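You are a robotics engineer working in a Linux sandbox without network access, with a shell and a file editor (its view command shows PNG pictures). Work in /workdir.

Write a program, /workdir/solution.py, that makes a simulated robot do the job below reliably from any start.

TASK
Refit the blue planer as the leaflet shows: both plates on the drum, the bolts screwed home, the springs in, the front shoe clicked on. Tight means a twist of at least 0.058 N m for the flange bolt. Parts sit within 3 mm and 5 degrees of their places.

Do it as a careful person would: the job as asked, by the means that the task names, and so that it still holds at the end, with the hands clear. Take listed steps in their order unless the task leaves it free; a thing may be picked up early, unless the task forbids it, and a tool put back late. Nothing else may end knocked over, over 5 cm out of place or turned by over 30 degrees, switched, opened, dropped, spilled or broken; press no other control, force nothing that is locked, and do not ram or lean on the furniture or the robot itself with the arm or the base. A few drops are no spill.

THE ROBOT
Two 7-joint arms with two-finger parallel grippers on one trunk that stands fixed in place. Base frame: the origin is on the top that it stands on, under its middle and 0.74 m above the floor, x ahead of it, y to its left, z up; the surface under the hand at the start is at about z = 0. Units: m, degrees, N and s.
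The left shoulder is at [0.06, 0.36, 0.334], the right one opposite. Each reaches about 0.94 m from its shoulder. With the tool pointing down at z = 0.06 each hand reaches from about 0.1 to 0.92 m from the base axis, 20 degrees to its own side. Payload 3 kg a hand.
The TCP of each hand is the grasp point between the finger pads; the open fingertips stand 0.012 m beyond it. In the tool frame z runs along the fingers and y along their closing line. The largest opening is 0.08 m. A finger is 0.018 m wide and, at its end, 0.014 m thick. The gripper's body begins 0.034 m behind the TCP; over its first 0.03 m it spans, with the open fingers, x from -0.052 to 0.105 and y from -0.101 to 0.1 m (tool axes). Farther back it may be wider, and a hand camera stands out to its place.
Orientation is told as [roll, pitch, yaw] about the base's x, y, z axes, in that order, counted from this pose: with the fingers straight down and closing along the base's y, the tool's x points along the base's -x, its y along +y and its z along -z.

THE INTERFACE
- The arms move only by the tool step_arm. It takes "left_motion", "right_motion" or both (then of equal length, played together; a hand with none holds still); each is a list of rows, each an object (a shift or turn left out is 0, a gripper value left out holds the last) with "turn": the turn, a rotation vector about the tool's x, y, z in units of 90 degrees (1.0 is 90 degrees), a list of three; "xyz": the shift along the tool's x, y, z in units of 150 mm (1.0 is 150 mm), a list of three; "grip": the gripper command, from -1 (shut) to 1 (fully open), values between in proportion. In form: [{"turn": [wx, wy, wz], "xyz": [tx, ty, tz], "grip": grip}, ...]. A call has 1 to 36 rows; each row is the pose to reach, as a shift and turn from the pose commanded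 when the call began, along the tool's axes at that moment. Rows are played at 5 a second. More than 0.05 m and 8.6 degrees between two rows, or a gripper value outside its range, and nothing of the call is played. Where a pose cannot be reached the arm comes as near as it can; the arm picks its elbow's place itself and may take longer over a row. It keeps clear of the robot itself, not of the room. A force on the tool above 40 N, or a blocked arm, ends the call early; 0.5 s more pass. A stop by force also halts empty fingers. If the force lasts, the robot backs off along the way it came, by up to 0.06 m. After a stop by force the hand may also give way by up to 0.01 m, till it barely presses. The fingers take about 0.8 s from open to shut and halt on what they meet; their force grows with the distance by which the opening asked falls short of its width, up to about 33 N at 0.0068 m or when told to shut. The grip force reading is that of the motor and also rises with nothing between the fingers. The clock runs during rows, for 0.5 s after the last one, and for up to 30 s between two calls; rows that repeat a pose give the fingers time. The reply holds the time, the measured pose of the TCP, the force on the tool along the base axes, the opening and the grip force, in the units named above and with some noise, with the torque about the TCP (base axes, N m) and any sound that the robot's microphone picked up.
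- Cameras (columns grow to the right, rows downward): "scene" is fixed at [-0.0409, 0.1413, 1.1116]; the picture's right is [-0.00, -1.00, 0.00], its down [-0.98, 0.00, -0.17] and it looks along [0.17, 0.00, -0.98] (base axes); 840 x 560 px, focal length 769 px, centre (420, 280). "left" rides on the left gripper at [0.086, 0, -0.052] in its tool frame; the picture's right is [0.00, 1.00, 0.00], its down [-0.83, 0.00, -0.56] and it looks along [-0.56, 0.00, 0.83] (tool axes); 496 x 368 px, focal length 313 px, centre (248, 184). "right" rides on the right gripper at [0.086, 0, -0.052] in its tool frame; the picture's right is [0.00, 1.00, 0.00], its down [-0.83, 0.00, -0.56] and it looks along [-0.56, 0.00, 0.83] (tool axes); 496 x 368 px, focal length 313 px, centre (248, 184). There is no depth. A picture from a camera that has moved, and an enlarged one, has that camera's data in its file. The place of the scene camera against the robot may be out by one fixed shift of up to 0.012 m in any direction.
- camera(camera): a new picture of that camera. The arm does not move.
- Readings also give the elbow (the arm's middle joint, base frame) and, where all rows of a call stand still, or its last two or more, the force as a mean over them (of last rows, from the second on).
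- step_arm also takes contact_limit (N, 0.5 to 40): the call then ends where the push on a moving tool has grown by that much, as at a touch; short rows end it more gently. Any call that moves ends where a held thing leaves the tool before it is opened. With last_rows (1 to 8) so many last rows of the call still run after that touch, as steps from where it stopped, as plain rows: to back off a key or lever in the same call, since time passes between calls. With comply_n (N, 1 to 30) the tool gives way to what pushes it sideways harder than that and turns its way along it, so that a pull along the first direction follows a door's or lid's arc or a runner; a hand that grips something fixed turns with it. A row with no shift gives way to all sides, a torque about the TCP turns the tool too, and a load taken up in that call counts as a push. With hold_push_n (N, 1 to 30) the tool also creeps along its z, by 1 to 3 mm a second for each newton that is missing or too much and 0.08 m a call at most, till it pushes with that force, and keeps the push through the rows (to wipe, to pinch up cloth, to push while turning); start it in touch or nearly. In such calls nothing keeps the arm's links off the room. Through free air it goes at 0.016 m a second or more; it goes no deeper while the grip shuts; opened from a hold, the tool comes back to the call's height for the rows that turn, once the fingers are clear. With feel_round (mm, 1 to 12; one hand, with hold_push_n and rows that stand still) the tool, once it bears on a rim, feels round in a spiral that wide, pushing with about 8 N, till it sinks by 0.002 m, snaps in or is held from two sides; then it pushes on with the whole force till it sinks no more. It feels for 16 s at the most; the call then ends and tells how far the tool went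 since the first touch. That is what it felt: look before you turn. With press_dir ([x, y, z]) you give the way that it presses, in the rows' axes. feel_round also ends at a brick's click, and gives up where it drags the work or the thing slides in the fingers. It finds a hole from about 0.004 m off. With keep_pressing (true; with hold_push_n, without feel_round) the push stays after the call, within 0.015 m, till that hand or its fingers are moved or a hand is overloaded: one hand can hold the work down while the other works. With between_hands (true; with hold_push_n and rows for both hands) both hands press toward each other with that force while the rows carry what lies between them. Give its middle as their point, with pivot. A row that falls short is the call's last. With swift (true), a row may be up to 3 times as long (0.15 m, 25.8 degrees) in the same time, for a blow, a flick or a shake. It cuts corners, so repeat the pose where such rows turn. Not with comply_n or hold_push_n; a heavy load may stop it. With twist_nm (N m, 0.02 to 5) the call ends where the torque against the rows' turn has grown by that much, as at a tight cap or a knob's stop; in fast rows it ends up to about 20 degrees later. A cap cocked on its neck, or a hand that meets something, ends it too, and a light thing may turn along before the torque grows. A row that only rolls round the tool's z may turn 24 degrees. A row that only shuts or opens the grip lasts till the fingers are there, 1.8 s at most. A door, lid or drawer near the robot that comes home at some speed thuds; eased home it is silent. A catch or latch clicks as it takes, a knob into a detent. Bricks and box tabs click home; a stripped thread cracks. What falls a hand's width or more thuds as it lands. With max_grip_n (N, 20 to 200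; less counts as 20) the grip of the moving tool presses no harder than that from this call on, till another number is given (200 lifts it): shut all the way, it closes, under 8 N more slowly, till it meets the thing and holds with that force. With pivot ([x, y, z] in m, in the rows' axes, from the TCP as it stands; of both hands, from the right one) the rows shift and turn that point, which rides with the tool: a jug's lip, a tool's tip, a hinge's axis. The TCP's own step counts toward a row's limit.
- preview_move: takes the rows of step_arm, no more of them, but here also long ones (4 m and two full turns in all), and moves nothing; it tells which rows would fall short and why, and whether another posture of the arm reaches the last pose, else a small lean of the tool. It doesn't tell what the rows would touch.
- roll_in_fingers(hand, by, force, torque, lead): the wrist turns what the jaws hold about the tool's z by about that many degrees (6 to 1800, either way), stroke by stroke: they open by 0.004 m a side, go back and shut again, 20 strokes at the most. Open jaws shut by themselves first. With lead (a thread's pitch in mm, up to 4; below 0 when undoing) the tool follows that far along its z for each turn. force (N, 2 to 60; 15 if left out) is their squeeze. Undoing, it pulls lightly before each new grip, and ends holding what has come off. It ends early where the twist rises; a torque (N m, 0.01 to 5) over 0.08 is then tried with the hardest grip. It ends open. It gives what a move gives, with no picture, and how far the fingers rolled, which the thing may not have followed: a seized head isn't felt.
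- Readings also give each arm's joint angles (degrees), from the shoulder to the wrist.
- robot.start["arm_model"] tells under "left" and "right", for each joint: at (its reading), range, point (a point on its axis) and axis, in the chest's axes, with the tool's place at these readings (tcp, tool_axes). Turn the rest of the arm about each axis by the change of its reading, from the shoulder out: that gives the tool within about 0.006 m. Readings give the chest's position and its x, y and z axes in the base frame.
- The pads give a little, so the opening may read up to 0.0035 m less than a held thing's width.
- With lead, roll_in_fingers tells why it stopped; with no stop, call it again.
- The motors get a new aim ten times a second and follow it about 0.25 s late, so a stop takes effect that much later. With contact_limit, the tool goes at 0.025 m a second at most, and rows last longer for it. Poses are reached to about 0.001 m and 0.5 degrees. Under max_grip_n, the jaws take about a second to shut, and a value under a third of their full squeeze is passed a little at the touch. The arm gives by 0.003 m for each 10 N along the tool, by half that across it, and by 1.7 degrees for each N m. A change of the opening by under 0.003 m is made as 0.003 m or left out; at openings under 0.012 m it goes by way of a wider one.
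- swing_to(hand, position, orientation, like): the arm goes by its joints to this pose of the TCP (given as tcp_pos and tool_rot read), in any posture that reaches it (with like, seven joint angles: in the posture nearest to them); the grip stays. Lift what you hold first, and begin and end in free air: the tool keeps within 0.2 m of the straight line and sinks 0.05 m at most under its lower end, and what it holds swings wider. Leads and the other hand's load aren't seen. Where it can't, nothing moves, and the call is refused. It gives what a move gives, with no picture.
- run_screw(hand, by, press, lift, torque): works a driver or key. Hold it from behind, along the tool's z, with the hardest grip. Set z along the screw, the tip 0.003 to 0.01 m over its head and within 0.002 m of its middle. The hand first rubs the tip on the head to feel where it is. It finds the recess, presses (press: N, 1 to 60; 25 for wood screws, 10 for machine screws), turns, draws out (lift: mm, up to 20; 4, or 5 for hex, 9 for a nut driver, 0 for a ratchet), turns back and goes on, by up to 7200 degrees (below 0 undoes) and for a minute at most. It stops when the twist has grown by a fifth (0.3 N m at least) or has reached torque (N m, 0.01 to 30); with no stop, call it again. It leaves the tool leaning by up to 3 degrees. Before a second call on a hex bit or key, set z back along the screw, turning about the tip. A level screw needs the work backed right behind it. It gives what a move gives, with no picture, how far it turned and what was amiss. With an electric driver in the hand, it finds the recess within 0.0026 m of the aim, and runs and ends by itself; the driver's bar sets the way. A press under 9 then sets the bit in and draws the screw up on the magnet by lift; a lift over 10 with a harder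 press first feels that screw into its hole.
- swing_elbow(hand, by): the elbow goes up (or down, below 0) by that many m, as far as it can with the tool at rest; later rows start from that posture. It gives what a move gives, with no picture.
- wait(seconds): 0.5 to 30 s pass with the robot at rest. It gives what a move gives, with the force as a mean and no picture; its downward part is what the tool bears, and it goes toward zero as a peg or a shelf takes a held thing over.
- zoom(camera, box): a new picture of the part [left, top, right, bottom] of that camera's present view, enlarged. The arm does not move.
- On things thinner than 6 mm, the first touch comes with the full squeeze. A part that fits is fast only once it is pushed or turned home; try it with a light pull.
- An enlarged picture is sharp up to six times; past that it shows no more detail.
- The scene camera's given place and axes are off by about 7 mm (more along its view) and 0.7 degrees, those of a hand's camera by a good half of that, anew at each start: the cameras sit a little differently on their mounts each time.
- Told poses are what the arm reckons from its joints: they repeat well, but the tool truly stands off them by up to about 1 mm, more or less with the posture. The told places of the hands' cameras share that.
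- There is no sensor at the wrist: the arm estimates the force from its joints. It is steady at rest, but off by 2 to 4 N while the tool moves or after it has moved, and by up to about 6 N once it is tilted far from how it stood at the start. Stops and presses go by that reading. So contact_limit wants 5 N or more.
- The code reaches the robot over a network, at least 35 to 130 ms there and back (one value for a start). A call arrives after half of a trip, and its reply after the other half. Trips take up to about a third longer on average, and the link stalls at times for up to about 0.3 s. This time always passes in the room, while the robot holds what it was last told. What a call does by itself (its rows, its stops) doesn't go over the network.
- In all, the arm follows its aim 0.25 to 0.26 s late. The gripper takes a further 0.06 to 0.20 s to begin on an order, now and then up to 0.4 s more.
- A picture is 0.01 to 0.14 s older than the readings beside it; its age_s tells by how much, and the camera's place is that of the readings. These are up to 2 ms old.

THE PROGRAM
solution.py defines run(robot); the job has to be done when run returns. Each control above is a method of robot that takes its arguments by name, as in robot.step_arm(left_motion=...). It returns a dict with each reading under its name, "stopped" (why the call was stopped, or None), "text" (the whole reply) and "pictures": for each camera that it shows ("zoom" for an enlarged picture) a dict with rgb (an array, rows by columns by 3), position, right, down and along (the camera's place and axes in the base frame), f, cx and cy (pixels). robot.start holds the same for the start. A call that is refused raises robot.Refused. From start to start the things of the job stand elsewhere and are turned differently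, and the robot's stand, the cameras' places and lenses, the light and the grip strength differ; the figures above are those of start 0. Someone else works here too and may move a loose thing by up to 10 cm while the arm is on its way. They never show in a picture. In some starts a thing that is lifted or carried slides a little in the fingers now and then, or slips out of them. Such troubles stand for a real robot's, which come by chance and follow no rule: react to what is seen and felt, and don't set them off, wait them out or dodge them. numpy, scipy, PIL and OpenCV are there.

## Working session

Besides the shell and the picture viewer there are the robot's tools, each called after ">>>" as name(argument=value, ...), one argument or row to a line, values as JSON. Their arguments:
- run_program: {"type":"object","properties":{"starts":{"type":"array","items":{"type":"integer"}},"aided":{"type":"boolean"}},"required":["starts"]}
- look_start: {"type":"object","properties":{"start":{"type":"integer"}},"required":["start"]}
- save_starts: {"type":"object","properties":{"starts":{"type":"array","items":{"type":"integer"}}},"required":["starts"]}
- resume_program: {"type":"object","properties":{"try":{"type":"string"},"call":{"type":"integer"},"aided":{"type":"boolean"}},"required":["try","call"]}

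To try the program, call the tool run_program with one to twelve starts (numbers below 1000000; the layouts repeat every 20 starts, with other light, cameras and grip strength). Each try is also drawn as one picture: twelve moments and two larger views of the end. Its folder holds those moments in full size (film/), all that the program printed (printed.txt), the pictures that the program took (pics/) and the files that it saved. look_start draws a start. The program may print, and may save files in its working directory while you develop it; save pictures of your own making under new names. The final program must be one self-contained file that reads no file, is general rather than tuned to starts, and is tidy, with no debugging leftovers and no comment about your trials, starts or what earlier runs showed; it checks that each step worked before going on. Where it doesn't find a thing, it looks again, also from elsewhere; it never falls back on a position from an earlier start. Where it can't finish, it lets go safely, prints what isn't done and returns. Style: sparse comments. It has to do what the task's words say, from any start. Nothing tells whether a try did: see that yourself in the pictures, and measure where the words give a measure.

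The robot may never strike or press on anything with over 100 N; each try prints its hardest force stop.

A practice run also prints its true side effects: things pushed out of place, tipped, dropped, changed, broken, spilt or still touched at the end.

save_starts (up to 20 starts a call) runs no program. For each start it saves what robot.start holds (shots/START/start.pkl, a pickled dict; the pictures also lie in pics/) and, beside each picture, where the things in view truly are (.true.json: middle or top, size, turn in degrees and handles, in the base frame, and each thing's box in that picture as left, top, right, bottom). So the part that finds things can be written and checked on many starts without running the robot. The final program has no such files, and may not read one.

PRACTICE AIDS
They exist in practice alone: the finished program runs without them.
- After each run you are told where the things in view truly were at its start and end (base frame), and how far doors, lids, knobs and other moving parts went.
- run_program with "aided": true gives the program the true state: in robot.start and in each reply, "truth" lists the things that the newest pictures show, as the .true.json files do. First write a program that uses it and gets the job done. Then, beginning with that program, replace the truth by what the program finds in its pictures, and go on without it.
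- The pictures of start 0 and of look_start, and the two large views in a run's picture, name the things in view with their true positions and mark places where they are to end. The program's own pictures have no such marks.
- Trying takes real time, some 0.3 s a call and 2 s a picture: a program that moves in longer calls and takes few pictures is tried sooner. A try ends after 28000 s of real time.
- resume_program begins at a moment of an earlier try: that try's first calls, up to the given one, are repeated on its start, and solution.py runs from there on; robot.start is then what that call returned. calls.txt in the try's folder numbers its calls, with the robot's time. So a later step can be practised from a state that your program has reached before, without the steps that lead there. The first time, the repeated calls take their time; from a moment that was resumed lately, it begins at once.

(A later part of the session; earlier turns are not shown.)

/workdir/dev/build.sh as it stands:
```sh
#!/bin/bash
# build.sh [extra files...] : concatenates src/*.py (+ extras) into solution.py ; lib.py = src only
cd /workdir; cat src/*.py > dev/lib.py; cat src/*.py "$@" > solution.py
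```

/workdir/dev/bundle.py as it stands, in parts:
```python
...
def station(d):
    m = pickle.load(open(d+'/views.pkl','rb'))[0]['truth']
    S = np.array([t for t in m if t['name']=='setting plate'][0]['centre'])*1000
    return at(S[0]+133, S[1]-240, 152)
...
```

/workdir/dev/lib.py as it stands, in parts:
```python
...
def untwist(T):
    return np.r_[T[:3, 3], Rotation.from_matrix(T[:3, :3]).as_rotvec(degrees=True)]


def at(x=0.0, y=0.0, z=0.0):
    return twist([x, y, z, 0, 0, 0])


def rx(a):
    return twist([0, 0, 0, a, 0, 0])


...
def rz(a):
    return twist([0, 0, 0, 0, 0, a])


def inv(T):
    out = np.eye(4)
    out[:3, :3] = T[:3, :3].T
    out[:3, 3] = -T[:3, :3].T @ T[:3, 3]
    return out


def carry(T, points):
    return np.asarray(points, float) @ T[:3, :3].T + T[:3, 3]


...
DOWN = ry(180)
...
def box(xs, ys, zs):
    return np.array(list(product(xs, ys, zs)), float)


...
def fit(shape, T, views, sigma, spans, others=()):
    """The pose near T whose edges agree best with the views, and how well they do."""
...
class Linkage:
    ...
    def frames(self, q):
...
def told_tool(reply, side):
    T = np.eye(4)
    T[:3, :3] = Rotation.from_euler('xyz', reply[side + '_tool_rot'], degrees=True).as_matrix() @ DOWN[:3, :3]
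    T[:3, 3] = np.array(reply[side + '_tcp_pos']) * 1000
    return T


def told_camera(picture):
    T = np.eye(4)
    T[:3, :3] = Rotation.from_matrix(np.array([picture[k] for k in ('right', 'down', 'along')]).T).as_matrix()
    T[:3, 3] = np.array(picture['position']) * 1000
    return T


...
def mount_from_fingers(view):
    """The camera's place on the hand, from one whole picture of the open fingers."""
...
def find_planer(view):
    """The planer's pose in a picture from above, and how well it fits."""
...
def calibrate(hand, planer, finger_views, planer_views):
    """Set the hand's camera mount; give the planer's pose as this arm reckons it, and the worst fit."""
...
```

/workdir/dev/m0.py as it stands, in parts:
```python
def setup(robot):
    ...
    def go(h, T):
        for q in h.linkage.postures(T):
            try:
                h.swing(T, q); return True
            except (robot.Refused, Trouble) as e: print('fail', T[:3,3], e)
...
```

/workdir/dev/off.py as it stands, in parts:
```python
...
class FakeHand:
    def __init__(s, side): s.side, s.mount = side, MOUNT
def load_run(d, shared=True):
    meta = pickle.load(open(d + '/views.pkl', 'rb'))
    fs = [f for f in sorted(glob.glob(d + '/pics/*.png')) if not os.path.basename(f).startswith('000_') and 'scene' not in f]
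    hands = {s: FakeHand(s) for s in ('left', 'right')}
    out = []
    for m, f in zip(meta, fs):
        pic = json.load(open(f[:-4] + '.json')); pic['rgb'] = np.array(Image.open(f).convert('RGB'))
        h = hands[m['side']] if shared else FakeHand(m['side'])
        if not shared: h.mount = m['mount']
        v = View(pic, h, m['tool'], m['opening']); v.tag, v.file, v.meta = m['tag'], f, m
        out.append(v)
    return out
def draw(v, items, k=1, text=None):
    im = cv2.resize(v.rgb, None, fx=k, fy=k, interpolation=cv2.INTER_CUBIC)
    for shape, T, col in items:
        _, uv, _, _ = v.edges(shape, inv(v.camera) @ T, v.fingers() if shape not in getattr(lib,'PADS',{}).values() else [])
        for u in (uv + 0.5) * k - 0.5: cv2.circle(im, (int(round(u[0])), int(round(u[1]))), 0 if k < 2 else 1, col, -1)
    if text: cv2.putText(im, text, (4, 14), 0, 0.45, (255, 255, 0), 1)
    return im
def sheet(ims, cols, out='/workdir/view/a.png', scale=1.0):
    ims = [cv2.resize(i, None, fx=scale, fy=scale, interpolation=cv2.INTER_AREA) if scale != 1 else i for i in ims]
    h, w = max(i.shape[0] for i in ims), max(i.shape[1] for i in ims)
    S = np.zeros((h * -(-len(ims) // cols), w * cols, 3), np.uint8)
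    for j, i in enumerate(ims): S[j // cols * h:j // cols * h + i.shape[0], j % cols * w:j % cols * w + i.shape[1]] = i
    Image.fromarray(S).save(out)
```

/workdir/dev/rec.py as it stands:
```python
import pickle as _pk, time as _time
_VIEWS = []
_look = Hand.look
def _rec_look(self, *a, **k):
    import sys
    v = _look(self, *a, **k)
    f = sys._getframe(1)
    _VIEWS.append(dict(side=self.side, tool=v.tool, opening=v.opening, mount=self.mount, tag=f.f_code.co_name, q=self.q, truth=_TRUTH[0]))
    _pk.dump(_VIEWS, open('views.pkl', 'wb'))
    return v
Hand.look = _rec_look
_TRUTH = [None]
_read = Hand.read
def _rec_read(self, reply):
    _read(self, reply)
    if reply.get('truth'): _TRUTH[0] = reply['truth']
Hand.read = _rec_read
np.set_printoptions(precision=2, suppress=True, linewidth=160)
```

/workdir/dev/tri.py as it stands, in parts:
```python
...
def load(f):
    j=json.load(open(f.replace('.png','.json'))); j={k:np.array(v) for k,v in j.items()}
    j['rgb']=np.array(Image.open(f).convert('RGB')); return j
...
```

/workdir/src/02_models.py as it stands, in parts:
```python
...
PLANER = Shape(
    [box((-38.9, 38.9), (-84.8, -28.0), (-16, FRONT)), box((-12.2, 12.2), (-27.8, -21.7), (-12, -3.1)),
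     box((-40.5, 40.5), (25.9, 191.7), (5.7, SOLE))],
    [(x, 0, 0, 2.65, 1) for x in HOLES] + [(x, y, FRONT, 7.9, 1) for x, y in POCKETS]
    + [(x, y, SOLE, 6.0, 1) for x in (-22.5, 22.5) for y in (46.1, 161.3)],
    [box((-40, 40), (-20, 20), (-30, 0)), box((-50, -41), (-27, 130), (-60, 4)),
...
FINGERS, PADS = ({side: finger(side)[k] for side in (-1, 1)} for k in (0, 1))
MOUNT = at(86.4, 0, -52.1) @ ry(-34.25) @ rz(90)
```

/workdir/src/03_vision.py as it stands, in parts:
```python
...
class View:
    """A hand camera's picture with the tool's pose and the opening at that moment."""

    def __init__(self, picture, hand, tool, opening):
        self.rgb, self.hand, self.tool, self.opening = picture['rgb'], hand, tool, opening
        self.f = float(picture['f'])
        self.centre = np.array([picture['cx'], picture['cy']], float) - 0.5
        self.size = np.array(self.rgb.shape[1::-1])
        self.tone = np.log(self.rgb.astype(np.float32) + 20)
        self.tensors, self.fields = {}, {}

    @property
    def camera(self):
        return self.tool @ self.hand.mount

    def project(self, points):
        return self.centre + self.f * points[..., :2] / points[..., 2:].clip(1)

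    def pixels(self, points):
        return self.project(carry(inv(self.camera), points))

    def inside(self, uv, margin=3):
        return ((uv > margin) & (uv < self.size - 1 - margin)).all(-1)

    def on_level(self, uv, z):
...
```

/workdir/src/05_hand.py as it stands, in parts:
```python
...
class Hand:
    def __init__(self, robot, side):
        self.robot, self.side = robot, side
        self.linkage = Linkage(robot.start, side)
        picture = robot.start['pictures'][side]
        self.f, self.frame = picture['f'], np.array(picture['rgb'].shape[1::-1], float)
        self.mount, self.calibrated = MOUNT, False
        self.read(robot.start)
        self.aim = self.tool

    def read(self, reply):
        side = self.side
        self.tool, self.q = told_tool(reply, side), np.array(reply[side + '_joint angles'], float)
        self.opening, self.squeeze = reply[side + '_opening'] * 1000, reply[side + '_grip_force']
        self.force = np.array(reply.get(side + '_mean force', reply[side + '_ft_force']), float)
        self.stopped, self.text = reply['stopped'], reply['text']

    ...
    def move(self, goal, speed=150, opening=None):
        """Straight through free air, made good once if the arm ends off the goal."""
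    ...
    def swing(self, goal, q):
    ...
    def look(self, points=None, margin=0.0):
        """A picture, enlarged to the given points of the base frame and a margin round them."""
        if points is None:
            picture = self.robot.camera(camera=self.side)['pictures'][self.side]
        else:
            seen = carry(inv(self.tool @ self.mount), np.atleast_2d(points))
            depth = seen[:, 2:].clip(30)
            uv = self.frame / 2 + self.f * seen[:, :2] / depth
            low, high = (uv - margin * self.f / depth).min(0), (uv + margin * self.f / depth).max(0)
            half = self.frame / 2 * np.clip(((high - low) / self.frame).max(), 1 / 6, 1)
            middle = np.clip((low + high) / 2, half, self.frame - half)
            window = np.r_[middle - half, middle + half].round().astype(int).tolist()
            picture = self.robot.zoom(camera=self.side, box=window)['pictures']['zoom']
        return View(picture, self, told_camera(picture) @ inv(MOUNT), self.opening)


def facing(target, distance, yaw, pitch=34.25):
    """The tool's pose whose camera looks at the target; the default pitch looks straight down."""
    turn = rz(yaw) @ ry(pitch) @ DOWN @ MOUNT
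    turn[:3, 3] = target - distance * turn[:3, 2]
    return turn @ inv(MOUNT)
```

```bash
cd /workdir && cat > dev/t_cal2.py <<'E'
from bundle import *
C=pickle.load(open('dev/cal010.pkl','rb'))
for s in (7,5):
    d=f'runs/010_start{s}'; vs=load_run(d); P=station(d)
    vs[0].hand.mount=C[s][0]
    print([v.f for v in vs], vs[1].opening)
    for v in [vs[0]]+vs[3:6]:
        T,q=fit(PLANER,C[s][1],[v],[5,5,5,.01,.01,1],[3,2,1.5,.8]); print(untwist(inv(P)@T),q, v.tool[:3,3], v.meta['q'])
    if s==7: sheet([draw(v,[(PADS[k],v.tool@at(y=40*k),(255,0,0)) for k in (-1,1)]+[(PLANER,C[s][1],(0,255,0))]) for v in vs[:6]],3)
E
python3 dev/t_cal2.py; cat runs/010_start7/printed.txt | head; grep -h '"f"' shots/7/pics/*.json | head -3; python3 - <<'E'
import pickle
for s in range(20):
    d=pickle.load(open(f'/workdir/shots/{s}/start.pkl','rb')); print(s,[round(d['pictures'][k]['f']) for k in ('left','right')], d['chest position'], d['left_tcp_pos'], d['right_tcp_pos'])
E
```

```text
[312.6, 896.2, 896.2, 605.4, 457.3, 445.8, 642.6, 640.7, 642.6, 896.2, 896.2, 602.2, 460.1, 429.2] 79.9
[-0.4  -1.13 -3.82 -0.07  0.06 -0.05] 0.9200932078981904 [342.56  29.67 455.07] [ 34.    0.6   9.3  99.3  23.8 105.3  44.4]
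[-0.49 -1.21 -3.46 -0.07  0.06  0.04] 0.9300378538892831 [420.36 -59.53 248.52] [ 28.    8.9   4.8 118.2  17.   82.5  26.5]
[ 1.44 -1.11 -3.54 -0.07  0.06  0.1 ] 0.9205373436912828 [372.18 -59.61 237.37] [ 40.5 -12.2   3.7 147.1   1.   45.1  43.4]
[-0.03 -0.28 -3.85 -0.07  0.06  0.05] 0.9279637265609239 [379.18 -60.45 255.85] [ 45.3  -9.   -0.3 138.9  -6.4  58.6 -31. ]
[312.6, 896.2, 896.2, 602.2, 461.4, 446.8, 642.6, 643.3, 646.0, 896.2, 896.2, 603.3, 458.3, 429.2] 80.0
[ 0.33 -1.04 -0.04 -0.01  0.01 -0.1 ] 0.9122102549213653 [341.68  29.83 458.27] [ 38.    0.6   5.5  99.3  23.7 105.2  44.5]
[ 0.39 -0.38  0.11 -0.01  0.01 -0.02] 0.9216903300576714 [370.05  -9.18 251.06] [ 35.6   7.3   4.8 120.8  20.6  79.7  31.6]
[ 0.14 -0.16  0.22 -0.01  0.01 -0.07] 0.9189715763066674 [319.07  -9.69 240.49] [ 52.1 -11.5   1.4 146.4   0.5  45.2  53. ]
[ 0.04 -0.23  0.26 -0.01  0.01 -0.08] 0.9176359485387575 [327.89 -11.66 258.93] [ 56.2  -8.2  -2.2 137.8  -5.4  59.5 -22.8]
{"position": [0.4616, 0.3823, 0.4789], "right": [-0.0002, 1.0, -0.0005], "down": [0.8268, 0.0004, 0.5624], "along": [0.5624, -0.0003, -0.8268], "f": 312.6, "cx": 248.0, "cy": 184.0, "age_s": 0.052}
{"position": [0.3965, -0.0629, 0.4344], "right": [0.0008, 1.0, -0.0025], "down": [0.8267, 0.0008, 0.5627], "along": [0.5627, -0.0025, -0.8267], "f": 312.6, "cx": 248.0, "cy": 184.0, "age_s": 0.056}
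{"position": [0.1016, -0.6814, 0.5543], "right": [0.9554, -0.2955, 0.0], "down": [-0.1319, -0.4267, -0.8947], "along": [0.2644, 0.8548, -0.4466], "f": 620.3, "cx": 420.0, "cy": 280.0, "age_s": 0.038}
0 [313, 313] [0.0001, 0.0001, 0.3341] [0.5162, 0.4165, 0.4019] [0.4852, -0.006, 0.4513]
1 [313, 313] [0.0001, 0.0, 0.3339] [0.4648, 0.3003, 0.4503] [0.5695, -0.0292, 0.3778]
2 [313, 313] [-0.0001, 0.0001, 0.3341] [0.3744, 0.4308, 0.4345] [0.522, 0.0427, 0.3814]
3 [313, 313] [0.0002, 0.0, 0.334] [0.3947, 0.4857, 0.4276] [0.4814, 0.0587, 0.4081]
4 [313, 313] [0.0001, 0.0, 0.3339] [0.4631, 0.4899, 0.4161] [0.5505, 0.1035, 0.3451]
5 [313, 313] [0.0001, -0.0, 0.3338] [0.3755, 0.4808, 0.4504] [0.4794, 0.0752, 0.4379]
6 [313, 313] [-0.0001, -0.0, 0.3342] [0.4724, 0.3915, 0.4524] [0.5162, -0.0881, 0.3521]
7 [313, 313] [0.0001, -0.0, 0.334] [0.5489, 0.3827, 0.4269] [0.4811, -0.063, 0.3849]
8 [313, 313] [0.0001, -0.0001, 0.3339] [0.4858, 0.464, 0.3532] [0.4841, -0.0272, 0.4309]
9 [313, 313] [0.0, 0.0, 0.334] [0.53, 0.2044, 0.3827] [0.4766, -0.2662, 0.454]
10 [313, 313] [0.0, -0.0001, 0.334] [0.3738, 0.3758, 0.4122] [0.5299, -0.0124, 0.4392]
11 [313, 313] [-0.0001, -0.0001, 0.334] [0.6077, 0.2612, 0.351] [0.5162, -0.1317, 0.4068]
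12 [313, 313] [0.0001, -0.0, 0.334] [0.5728, 0.293, 0.4357] [0.5783, -0.2469, 0.4524]
13 [313, 313] [-0.0001, 0.0, 0.3339] [0.4266, 0.526, 0.4466] [0.484, 0.0346, 0.4234]
14 [313, 313] [0.0001, -0.0001, 0.3341] [0.4374, 0.2737, 0.3761] [0.5117, -0.123, 0.3662]
15 [313, 313] [-0.0001, -0.0002, 0.334] [0.4257, 0.4253, 0.3997] [0.5148, 0.0343, 0.3622]
16 [313, 313] [-0.0001, -0.0001, 0.3342] [0.5213, 0.1748, 0.4379] [0.4799, -0.2719, 0.4064]
17 [313, 313] [-0.0001, 0.0, 0.3339] [0.4222, 0.4835, 0.4452] [0.4852, -0.0157, 0.3772]
18 [313, 313] [0.0001, -0.0002, 0.3341] [0.384, 0.5517, 0.4129] [0.4766, 0.0907, 0.361]
19 [313, 313] [0.0, 0.0, 0.3339] [0.5554, 0.2099, 0.3993] [0.4559, -0.2549, 0.3451]
```

View /workdir/view/a.png

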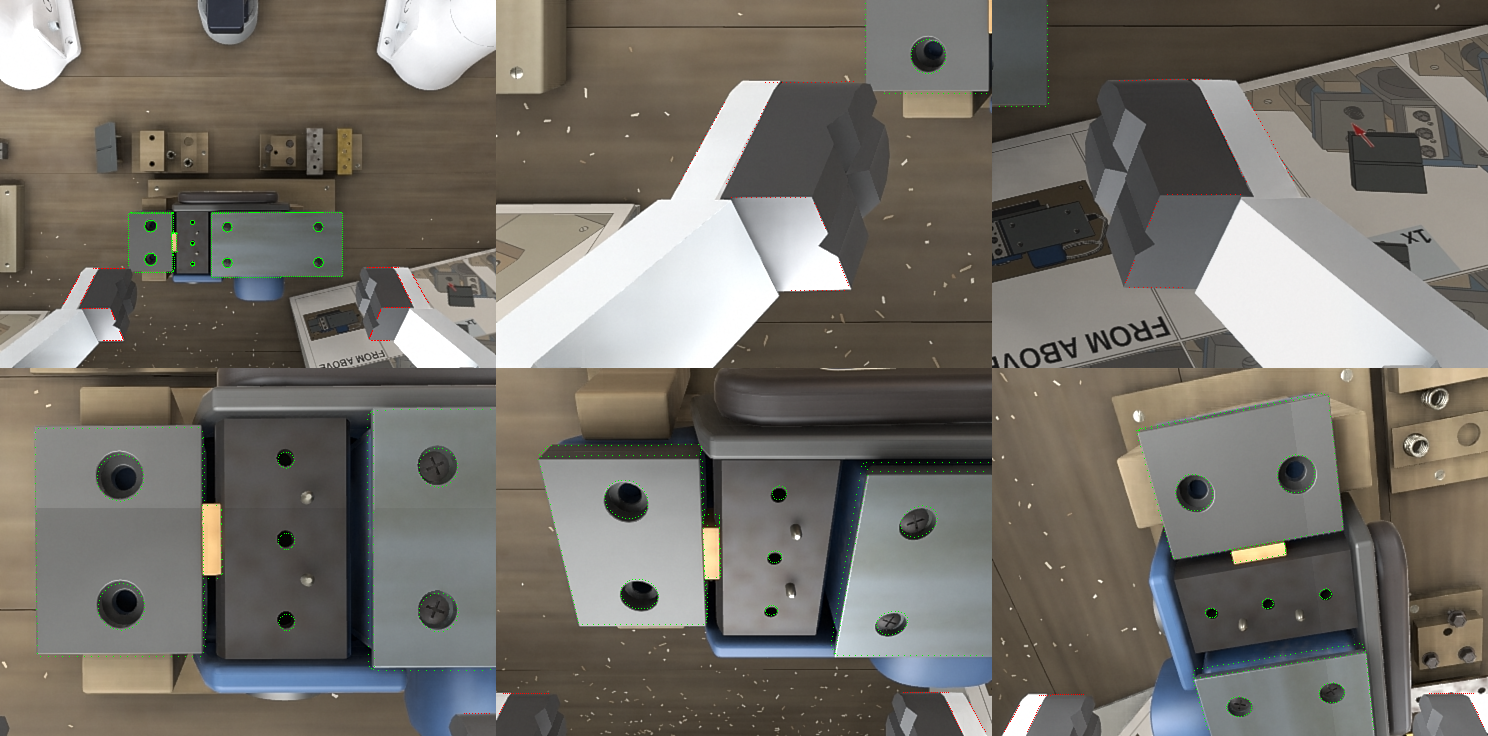

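```bash
cd /workdir && python3 - <<'E'
import sys; sys.path.insert(0,'dev')
from off import *
for s in range(0,20):
    d=pickle.load(open(f'/workdir/shots/{s}/start.pkl','rb'))
    print(s,*[untwist(inv(MOUNT)@inv(told_tool(d,k))@told_camera(d['pictures'][k])) for k in ('left','right')])
import json
for s in (0,7):
  for f in glob.glob(f'shots/{s}/pics/*scene.true.json'):
    d=json.load(open(f)); d=d if isinstance(d,list) else d['things']
    print([t for t in d if 'leaflet' in t['name']])
L=[]
for s in range(20):
  for f in glob.glob(f'shots/{s}/pics/*scene.true.json'):
    d=json.load(open(f)); d=d if isinstance(d,list) else d['things']
    S=[t for t in d if t['name']=='setting plate'][0]['centre']
    for t in d:
        if 'planer leaflet' in t['name']: L.append([t['centre'][0]*1000-S[0]*1000-133,t['centre'][1]*1000-S[1]*1000+240,t['yaw']])
print(np.array(L).round().astype(int).tolist())
E
```

```text
0 [ 0.97 -0.26  0.01  0.04 -0.04  0.1 ] [-0.5  -0.17 -0.11 -0.    0.02  0.09]
1 [-0.11 -0.41 -0.28  0.07 -0.04  0.05] [-0.4   0.14 -0.03  0.04 -0.06  0.04]
2 [-0.1  -0.27 -0.67 -0.    0.01  0.08] [-0.2   0.11 -0.17 -0.06  0.04  0.09]
3 [-0.5   0.5   0.34 -0.03  0.03  0.04] [ 0.    0.44  0.06 -0.02 -0.02  0.02]
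4 [-0.05 -0.6  -0.35  0.   -0.12  0.03] [-0.11  0.02 -0.05  0.1  -0.09  0.02]
5 [ 0.5  -0.66 -0.45  0.04  0.02 -0.05] [-0.4  -0.22 -0.03  0.05  0.06 -0.05]
6 [ 0.05  0.33  0.59 -0.06  0.09  0.03] [ 0.   -0.28  0.05 -0.04  0.13 -0.04]
7 [-0.4  -0.8  -0.42  0.03 -0.02 -0.02] [-0.13  0.02  3.16  0.01 -0.   -0.07]
8 [ 0.9   0.11  0.56 -0.06 -0.07  0.07] [ 0.25 -0.27 -0.31 -0.01 -0.09  0.09]
9 [-0.9   0.56  0.08 -0.09  0.04  0.08] [ 0.    0.3   0.09 -0.09  0.07  0.03]
10 [-0.95 -0.69 -0.23 -0.03 -0.03  0.  ] [ 0.1   0.39 -0.22 -0.04 -0.06 -0.02]
11 [ 0.2  -0.86 -0.34 -0.    0.02  0.05] [-0.5  -0.14  0.03 -0.02  0.03 -0.01]
12 [-0.7   0.05  0.28  0.05  0.02 -0.06] [ 0.05  0.11  0.2   0.03  0.01 -0.06]
13 [-0.41  0.3   0.26  0.03 -0.02  0.01] [ 0.2  -0.11  0.17 -0.01  0.05 -0.01]
14 [-0.2   0.3   0.09  0.01 -0.01 -0.01] [ 0.1  -0.14  0.03  0.06  0.01  0.04]
15 [ 1.24  0.52  0.12 -0.04  0.06 -0.06] [ 0.15 -0.22 -0.03 -0.08  0.05  0.03]
16 [ 0.7  -0.25 -0.17  0.03  0.    0.  ] [ 0.05 -0.25 -0.17  0.08 -0.05  0.02]
17 [ 0.79 -0.34 -0.05  0.08 -0.1   0.1 ] [-0.36 -0.1  -0.01  0.01 -0.13  0.1 ]
18 [ 0.29 -0.5  -0.34  0.15 -0.01  0.1 ] [-0.5   0.   -0.    0.16  0.04  0.07]
19 [ 1.    0.11  0.2   0.07 -0.11 -0.03] [-0.45 -0.22 -0.39  0.05 -0.1   0.03]
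[{'name': 'planer leaflet', 'centre': [0.477, 0.329, 0.133], 'size': [0.42, 0.193, 0.265], 'yaw': -83.0, 'tilt': 0, 'foot_top_z': [0.0, 0.265], 'box': [125, 0, 441, 151]}]
[{'name': 'planer leaflet', 'centre': [0.547, 0.333, 0.133], 'size': [0.42, 0.193, 0.265], 'yaw': -77.0, 'tilt': 0, 'foot_top_z': [0.0, 0.265], 'box': [396, 120, 605, 336]}]
[[200, 369, -83], [187, 275, -76], [214, 337, -93], [164, 385, -79], [218, 323, -80], [194, 295, -87], [180, 339, -73], [170, 373, -77], [217, 369, -91], [217, 278, -91], [198, 310, -83], [202, 258, -75], [222, 381, -81], [242, 313, -94], [231, 365, -87], [184, 299, -77], [242, 336, -94], [240, 364, -90], [175, 384, -76], [203, 388, -84]]
```

```bash
cd /workdir && python3 - <<'E'
s=open('src/03_vision.py').read()
s=s.replace('''    """A hand camera's picture with the tool's pose and the opening at that moment."""

    def __init__(self, picture, hand, tool, opening):
        self.rgb, self.hand, self.tool, self.opening = picture['rgb'], hand, tool, opening
''','''    """A hand camera's picture, with the camera's told pose and the opening at that moment."""

    def __init__(self, picture, hand, told, opening):
        self.rgb, self.hand, self.told, self.opening = picture['rgb'], hand, told, opening
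''')
s=s.replace('''    @property
    def camera(self):''','''    @property
    def tool(self):
        return self.told @ inv(self.hand.told_mount)

    @property
    def camera(self):''')
open('src/03_vision.py','w').write(s)
s=open('src/05_hand.py').read()
s=s.replace("        self.mount, self.calibrated = MOUNT, False\n","        self.mount, self.told_mount, self.offsets, self.planer = MOUNT, MOUNT, [], None\n")
s=s.replace("        return View(picture, self, told_camera(picture) @ inv(MOUNT), self.opening)","""        if self.planer is None:
            self.offsets.append((inv(self.tool @ MOUNT) @ told_camera(picture))[:3, 3])
            self.told_mount = MOUNT @ at(*np.mean(self.offsets, 0))
        return View(picture, self, told_camera(picture), self.opening)""")
open('src/05_hand.py','w').write(s)
s=open('dev/rec.py').read()
s=s.replace("tool=v.tool,","tool=v.tool, told=v.told, told_mount=self.told_mount, read=self.tool, aim=self.aim, planer=self.planer,")
open('dev/rec.py','w').write(s)
s=open('dev/off.py').read()
s=s.replace("s.side, s.mount = side, MOUNT","s.side, s.mount, s.told_mount = side, MOUNT, MOUNT")
s=s.replace("        if not shared: h.mount = m['mount']\n        v = View(pic, h, m['tool'], m['opening'])","        h.mount, h.told_mount, h.planer = m['mount'], m.get('told_mount', MOUNT), m.get('planer')\n        v = View(pic, h, m.get('told', m['tool'] @ MOUNT), m['opening'])")
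open('dev/off.py','w').write(s)
E
cat > dev/g2.py <<'E'
def cal(h):
    v = h.look()
    h.mount = mount_from_fingers(v)
    T, q = find_planer(v)
    fv = [h.look(carry(h.tool @ at(y=40*s), PADS[s].points), 3) for s in (-1, 1)]
    pv = []
    for yaw, pitch, d in ((0,34,190),(0,0,170),(-80*h.linkage.side,10,190)):
        go(h, facing(carry(T, [0,-20,0]), d, yaw, pitch)); pv.append(h.look(carry(T, box((-45,45),(-90,60),(0,))), 3))
    h.planer, q = calibrate(h, T, fv, pv)
    print(h.side, untwist(inv(P) @ h.planer), q, np.array(h.offsets)[[0,3,4,5]].ravel())
def run(robot):
    setup(robot)
    def park2(h):
        s = h.linkage.side
        q = np.array([-135.*s, -5, 0, 135, 0, 50, 0]); T = h.linkage.frames(q)[2]; print(T[:3,3]); h.swing(T, q); print(h.q)
    def shot(h, target, d, yaw, pitch, m):
        T = facing(H + target, d, yaw, pitch)
        try:
            h.move(at(z=max(0, 400 - h.aim[2,3])) @ h.aim)
            if go(h, at(z=max(0, 400 - T[2,3])) @ T): h.move(T)
        except Trouble as e: print(target, e)
        h.look(H + target, m)
    park2(L); L.look()
    go(R, facing(np.array([300,30,0]), 550, 0)); cal(R)
    shot(R, [0, -30, -70], 330, 90, -25, 100)
    shot(R, [40, 30, -70], 330, 170, -15, 120)
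    shot(R, [-135, 185, -135], 230, 0, 34, 72); shot(R, [-135, 185, -135], 250, 0, -10, 72); shot(R, [-135, 185, -135], 330, 80, 10, 60)
    shot(R, [-50, 130, -70], 330, 0, -20, 100)
    R.move(at(z=150) @ R.aim); park2(R); R.look()
    go(L, facing(np.array([300,30,0]), 550, 0)); cal(L)
    shot(L, [-135, -65, -135], 230, 0, 34, 60); shot(L, [-135, -65, -135], 250, 0, -10, 60); shot(L, [-135, -65, -135], 330, -80, 10, 60)
    shot(L, [-50, -10, -70], 330, 0, -20, 100)
    shot(L, [-50, -330, -130], 420, 0, 20, 200)
    shot(L, [0, 50, -70], 420, 0, 34, 150)
    # the right hand, seen by the left
    C = np.array([480, -60, 400.])
    go(L, facing(C + [0, 0, 60], 380, -90, -55.75))
    for yaw in (0, 90, -90):
        go(R, at(*C) @ rz(yaw) @ DOWN); L.look(C + [0,0,75], 105); R.look()
    go(R, at(*C) @ at(z=60) @ rx(-90) @ rz(90)); L.look(C + [0,0,60], 105); R.look()
E
dev/build.sh dev/rec.py dev/m0.py dev/g2.py
```

```text
(no output)
```

>>> run_program(
  starts=[15],
  aided=true,
)

```text
start 15: the program crashed; ended at 72 s after 49 calls; force stops 0; side effects: none; picture: runs/024_start15/film.png
truly, at the start (base frame, m): setting plate middle [0.244, 0.25, 0.021], turned -90.0 degrees; drum clamp plate middle [0.244, 0.198, 0.022], turned -90.0 degrees; shoe spring middle [0.225, -0.021, 0.014], turned -90.0 degrees; shoe spring middle [0.263, -0.021, 0.014], turned -90.0 degrees; flange bolt middle [0.231, 0.155, 0.022], turned -90.0 degrees; flange bolt middle [0.261, 0.155, 0.022], turned -90.0 degrees; flange bolt middle [0.246, 0.131, 0.022], turned -90.0 degrees; front shoe middle [0.241, -0.167, 0.017], turned 73.0 degrees; planer leaflet middle [0.561, 0.309, 0.133], turned -77.0 degrees
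truly, at the end (base frame, m): setting plate middle [0.244, 0.25, 0.021], turned -90.0 degrees; drum clamp plate middle [0.244, 0.198, 0.022], turned -90.0 degrees; shoe spring middle [0.263, -0.021, 0.014], turned -90.0 degrees; flange bolt middle [0.261, 0.155, 0.022], turned -90.0 degrees; flange bolt middle [0.246, 0.131, 0.022], turned -90.0 degrees; front shoe middle [0.241, -0.167, 0.017], turned 73.0 degrees
[-286.73  706.04  265.27]
[-126.6   -5.1   -8.3  135.2   -1.1   49.8    1. ]
right [-0.01  0.4   0.13 -0.    0.03  0.17] 0.9064432635691033 [-0.06 -0.49 -0.07  0.09 -0.61  0.    0.69 -0.84  0.52  0.31 -0.09 -0.11]
[-286.51  -13.88  265.44]
Traceback (most recent call last):
  File "solution.py", line 673, in run
    R.move(at(z=150) @ R.aim); park2(R); R.look()
                               ~~~~~^^^
  File "solution.py", line 659, in park2
    q = np.array([-135.*s, -5, 0, 135, 0, 50, 0]); T = h.linkage.frames(q)[2]; print(T[:3,3]); h.swing(T, q); print(h.q)
                                                                                               ~~~~~~~^^^^^^
  File "solution.py", line 501, in swing
    self.read(self.robot.swing_to(hand=self.side, position=(goal[:3, 3] / 1000).tolist(),
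              ~~~~~~~~~~~~~~~~~~~^^^^^^^^^^^^^^^^^^^^^^^^^^^^^^^^^^^^^^^^^^^^^^^^^^^^^^^^
Refused: it found no way there; nothing moved
```

```bash
cd /workdir && sed -i 's/-135\.\*s, -5/-135., -5/' dev/g2.py && dev/build.sh dev/rec.py dev/m0.py dev/g2.py
```

```text
(no output)
```

>>> run_program(
  starts=[15],
  aided=true,
)

```text
start 15: the program crashed; ended at 75 s after 51 calls; force stops 0; side effects: none; picture: runs/025_start15/film.png
truly, at the start (base frame, m): setting plate middle [0.244, 0.25, 0.021], turned -90.0 degrees; drum clamp plate middle [0.244, 0.198, 0.022], turned -90.0 degrees; shoe spring middle [0.225, -0.021, 0.014], turned -90.0 degrees; shoe spring middle [0.263, -0.021, 0.014], turned -90.0 degrees; flange bolt middle [0.231, 0.155, 0.022], turned -90.0 degrees; flange bolt middle [0.261, 0.155, 0.022], turned -90.0 degrees; flange bolt middle [0.246, 0.131, 0.022], turned -90.0 degrees; front shoe middle [0.241, -0.167, 0.017], turned 73.0 degrees; planer leaflet middle [0.561, 0.309, 0.133], turned -77.0 degrees
truly, at the end (base frame, m): setting plate middle [0.244, 0.25, 0.021], turned -90.0 degrees; drum clamp plate middle [0.244, 0.198, 0.022], turned -90.0 degrees; shoe spring middle [0.263, -0.021, 0.014], turned -90.0 degrees; flange bolt middle [0.261, 0.155, 0.022], turned -90.0 degrees; flange bolt middle [0.246, 0.131, 0.022], turned -90.0 degrees; front shoe middle [0.241, -0.167, 0.017], turned 73.0 degrees
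[-286.73  706.04  265.27]
[-128.6   -5.    -6.3  135.    -0.8   50.     0.6]
right [-0.11  0.27  0.26 -0.   -0.    0.14] 0.9089723274585664 [ 0.17 -0.13  0.02 -0.13 -0.23  0.08 -0.01 -0.22 -0.39  0.34 -0.03 -0.  ]
[-286.26 -706.73  265.44]
Traceback (most recent call last):
  File "solution.py", line 673, in run
    R.move(at(z=150) @ R.aim); park2(R); R.look()
                               ~~~~~^^^
  File "solution.py", line 659, in park2
    q = np.array([-135., -5, 0, 135, 0, 50, 0]); T = h.linkage.frames(q)[2]; print(T[:3,3]); h.swing(T, q); print(h.q)
                                                                                             ~~~~~~~^^^^^^
  File "solution.py", line 501, in swing
    self.read(self.robot.swing_to(hand=self.side, position=(goal[:3, 3] / 1000).tolist(),
              ~~~~~~~~~~~~~~~~~~~^^^^^^^^^^^^^^^^^^^^^^^^^^^^^^^^^^^^^^^^^^^^^^^^^^^^^^^^
Refused: it found no way there; nothing moved
```

```bash
cd /workdir && python3 - <<'E'
s=open('dev/g2.py').read()
a=s.index("        s = h.linkage.side\n        q = np"); b=s.index("    def shot")
s=s[:a]+"""        for q1 in (0, -70, -135):
            q = np.array([q1, -20, 0, 125, 0, 75, 0.]); T = h.linkage.frames(q)[2]; h.swing(T, q)
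    def unpark(h):
        for q1 in (-70, 0):
            q = np.array([q1, -20, 0, 125, 0, 75, 0.]); T = h.linkage.frames(q)[2]; h.swing(T, q)
"""+s[b:]
s=s.replace("    go(L, facing(np.array([300,30,0]), 550, 0))","    unpark(L); go(L, facing(np.array([300,30,0]), 550, 0))").replace("    for yaw in (0, 90, -90):","    unpark(R)\n    for yaw in (0, 90, -90):")
open('dev/g2.py','w').write(s)
E
dev/build.sh dev/rec.py dev/m0.py dev/g2.py
```

```text
(no output)
```

>>> run_program(
  starts=[15],
  aided=true,
)

```text
start 15: the program ran to its end; ended at 188 s after 132 calls; force stops 0; side effects: none; picture: runs/026_start15/film.png
truly, at the start (base frame, m): setting plate middle [0.244, 0.25, 0.021], turned -90.0 degrees; drum clamp plate middle [0.244, 0.198, 0.022], turned -90.0 degrees; shoe spring middle [0.225, -0.021, 0.014], turned -90.0 degrees; shoe spring middle [0.263, -0.021, 0.014], turned -90.0 degrees; flange bolt middle [0.231, 0.155, 0.022], turned -90.0 degrees; flange bolt middle [0.261, 0.155, 0.022], turned -90.0 degrees; flange bolt middle [0.246, 0.131, 0.022], turned -90.0 degrees; front shoe middle [0.241, -0.167, 0.017], turned 73.0 degrees; planer leaflet middle [0.561, 0.309, 0.133], turned -77.0 degrees
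truly, at the end (base frame, m): setting plate middle [0.244, 0.25, 0.021], turned -90.0 degrees; drum clamp plate middle [0.244, 0.198, 0.022], turned -90.0 degrees; shoe spring middle [0.225, -0.021, 0.014], turned -90.0 degrees; shoe spring middle [0.263, -0.021, 0.014], turned -90.0 degrees; flange bolt middle [0.231, 0.155, 0.022], turned -90.0 degrees; flange bolt middle [0.261, 0.155, 0.022], turned -90.0 degrees; flange bolt middle [0.246, 0.131, 0.022], turned -90.0 degrees; front shoe middle [0.241, -0.167, 0.017], turned 73.0 degrees; planer leaflet middle [0.561, 0.309, 0.133], turned -77.0 degrees
right [-0.15  0.39  0.19  0.    0.02  0.18] 0.9091383774705266 [ 0.16 -0.43 -0.08 -0.16 -0.43 -0.02 -0.16 -0.37 -0.13  0.43  0.01 -0.21]
fail [161.69 195.   400.  ] it found no way there; nothing moved
fail [161.69 195.   400.  ] it found no way there; nothing moved
fail [161.69 195.   400.  ] it found no way there; nothing moved
fail [161.69 195.   400.  ] it found no way there; nothing moved
fail [161.69 195.   400.  ] it found no way there; nothing moved
left [ 0.29  0.85 -0.    0.04 -0.05  0.08] 0.8101697622614806 [-0.78  0.32  0.33  0.92  0.22  0.03  0.97  0.16  0.03  0.9   0.58  0.03]
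solution.py:688: UserWarning: Gimbal lock detected. Setting third angle to zero since it is not possible to uniquely determine all angles.
  go(R, at(*C) @ at(z=60) @ rx(-90) @ rz(90)); L.look(C + [0,0,60], 105); R.look()
```

```bash
cd /workdir && python3 - <<'E'
import sys; sys.path.insert(0,'dev')
from off import *
vs=load_run('runs/026_start15')
for side in ('right','left'):
    a=[];b=[]
    for v in vs:
        m=v.meta
        if m['side']!=side: continue
        T=m['told']@inv(MOUNT)
        a.append(np.r_[m['read'][:3,3]-T[:3,3], untwist(inv(T)@m['read'])[3:]]); b.append(np.r_[m['aim'][:3,3]-T[:3,3], untwist(inv(T)@m['aim'])[3:]])
    a=np.array(a);b=np.array(b)
    print(side,'read-cam',a.mean(0),a.std(0),'\n   aim-cam',np.median(b,0),1.48*np.median(abs(b-np.median(b,0)),0))
for i,v in enumerate(vs): cv2.putText(v.rgb,str(i),(4,16),0,.6,(255,255,0),2)
sheet([vs[i].rgb for i in (0,7,8,9,10,11,12,13,20,21,22,23,24,25)],4)
print(len(vs))
E
```

```text
right read-cam [ 0.32 -0.09 -0.05 -0.    0.02  0.05] [0.14 0.16 0.13 0.06 0.07 0.04] 
   aim-cam [ 0.29 -0.04 -0.03 -0.15 -0.04 -0.04] [0.38 0.14 0.22 0.2  0.32 0.09]
left read-cam [-0.39 -1.21 -0.01  0.03  0.    0.02] [0.15 0.39 0.13 0.04 0.07 0.06] 
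   aim-cam [-0.95 -1.26  0.12 -0.05 -0.03  0.17] [0.3  0.17 0.08 0.17 0.05 0.24]
34
```

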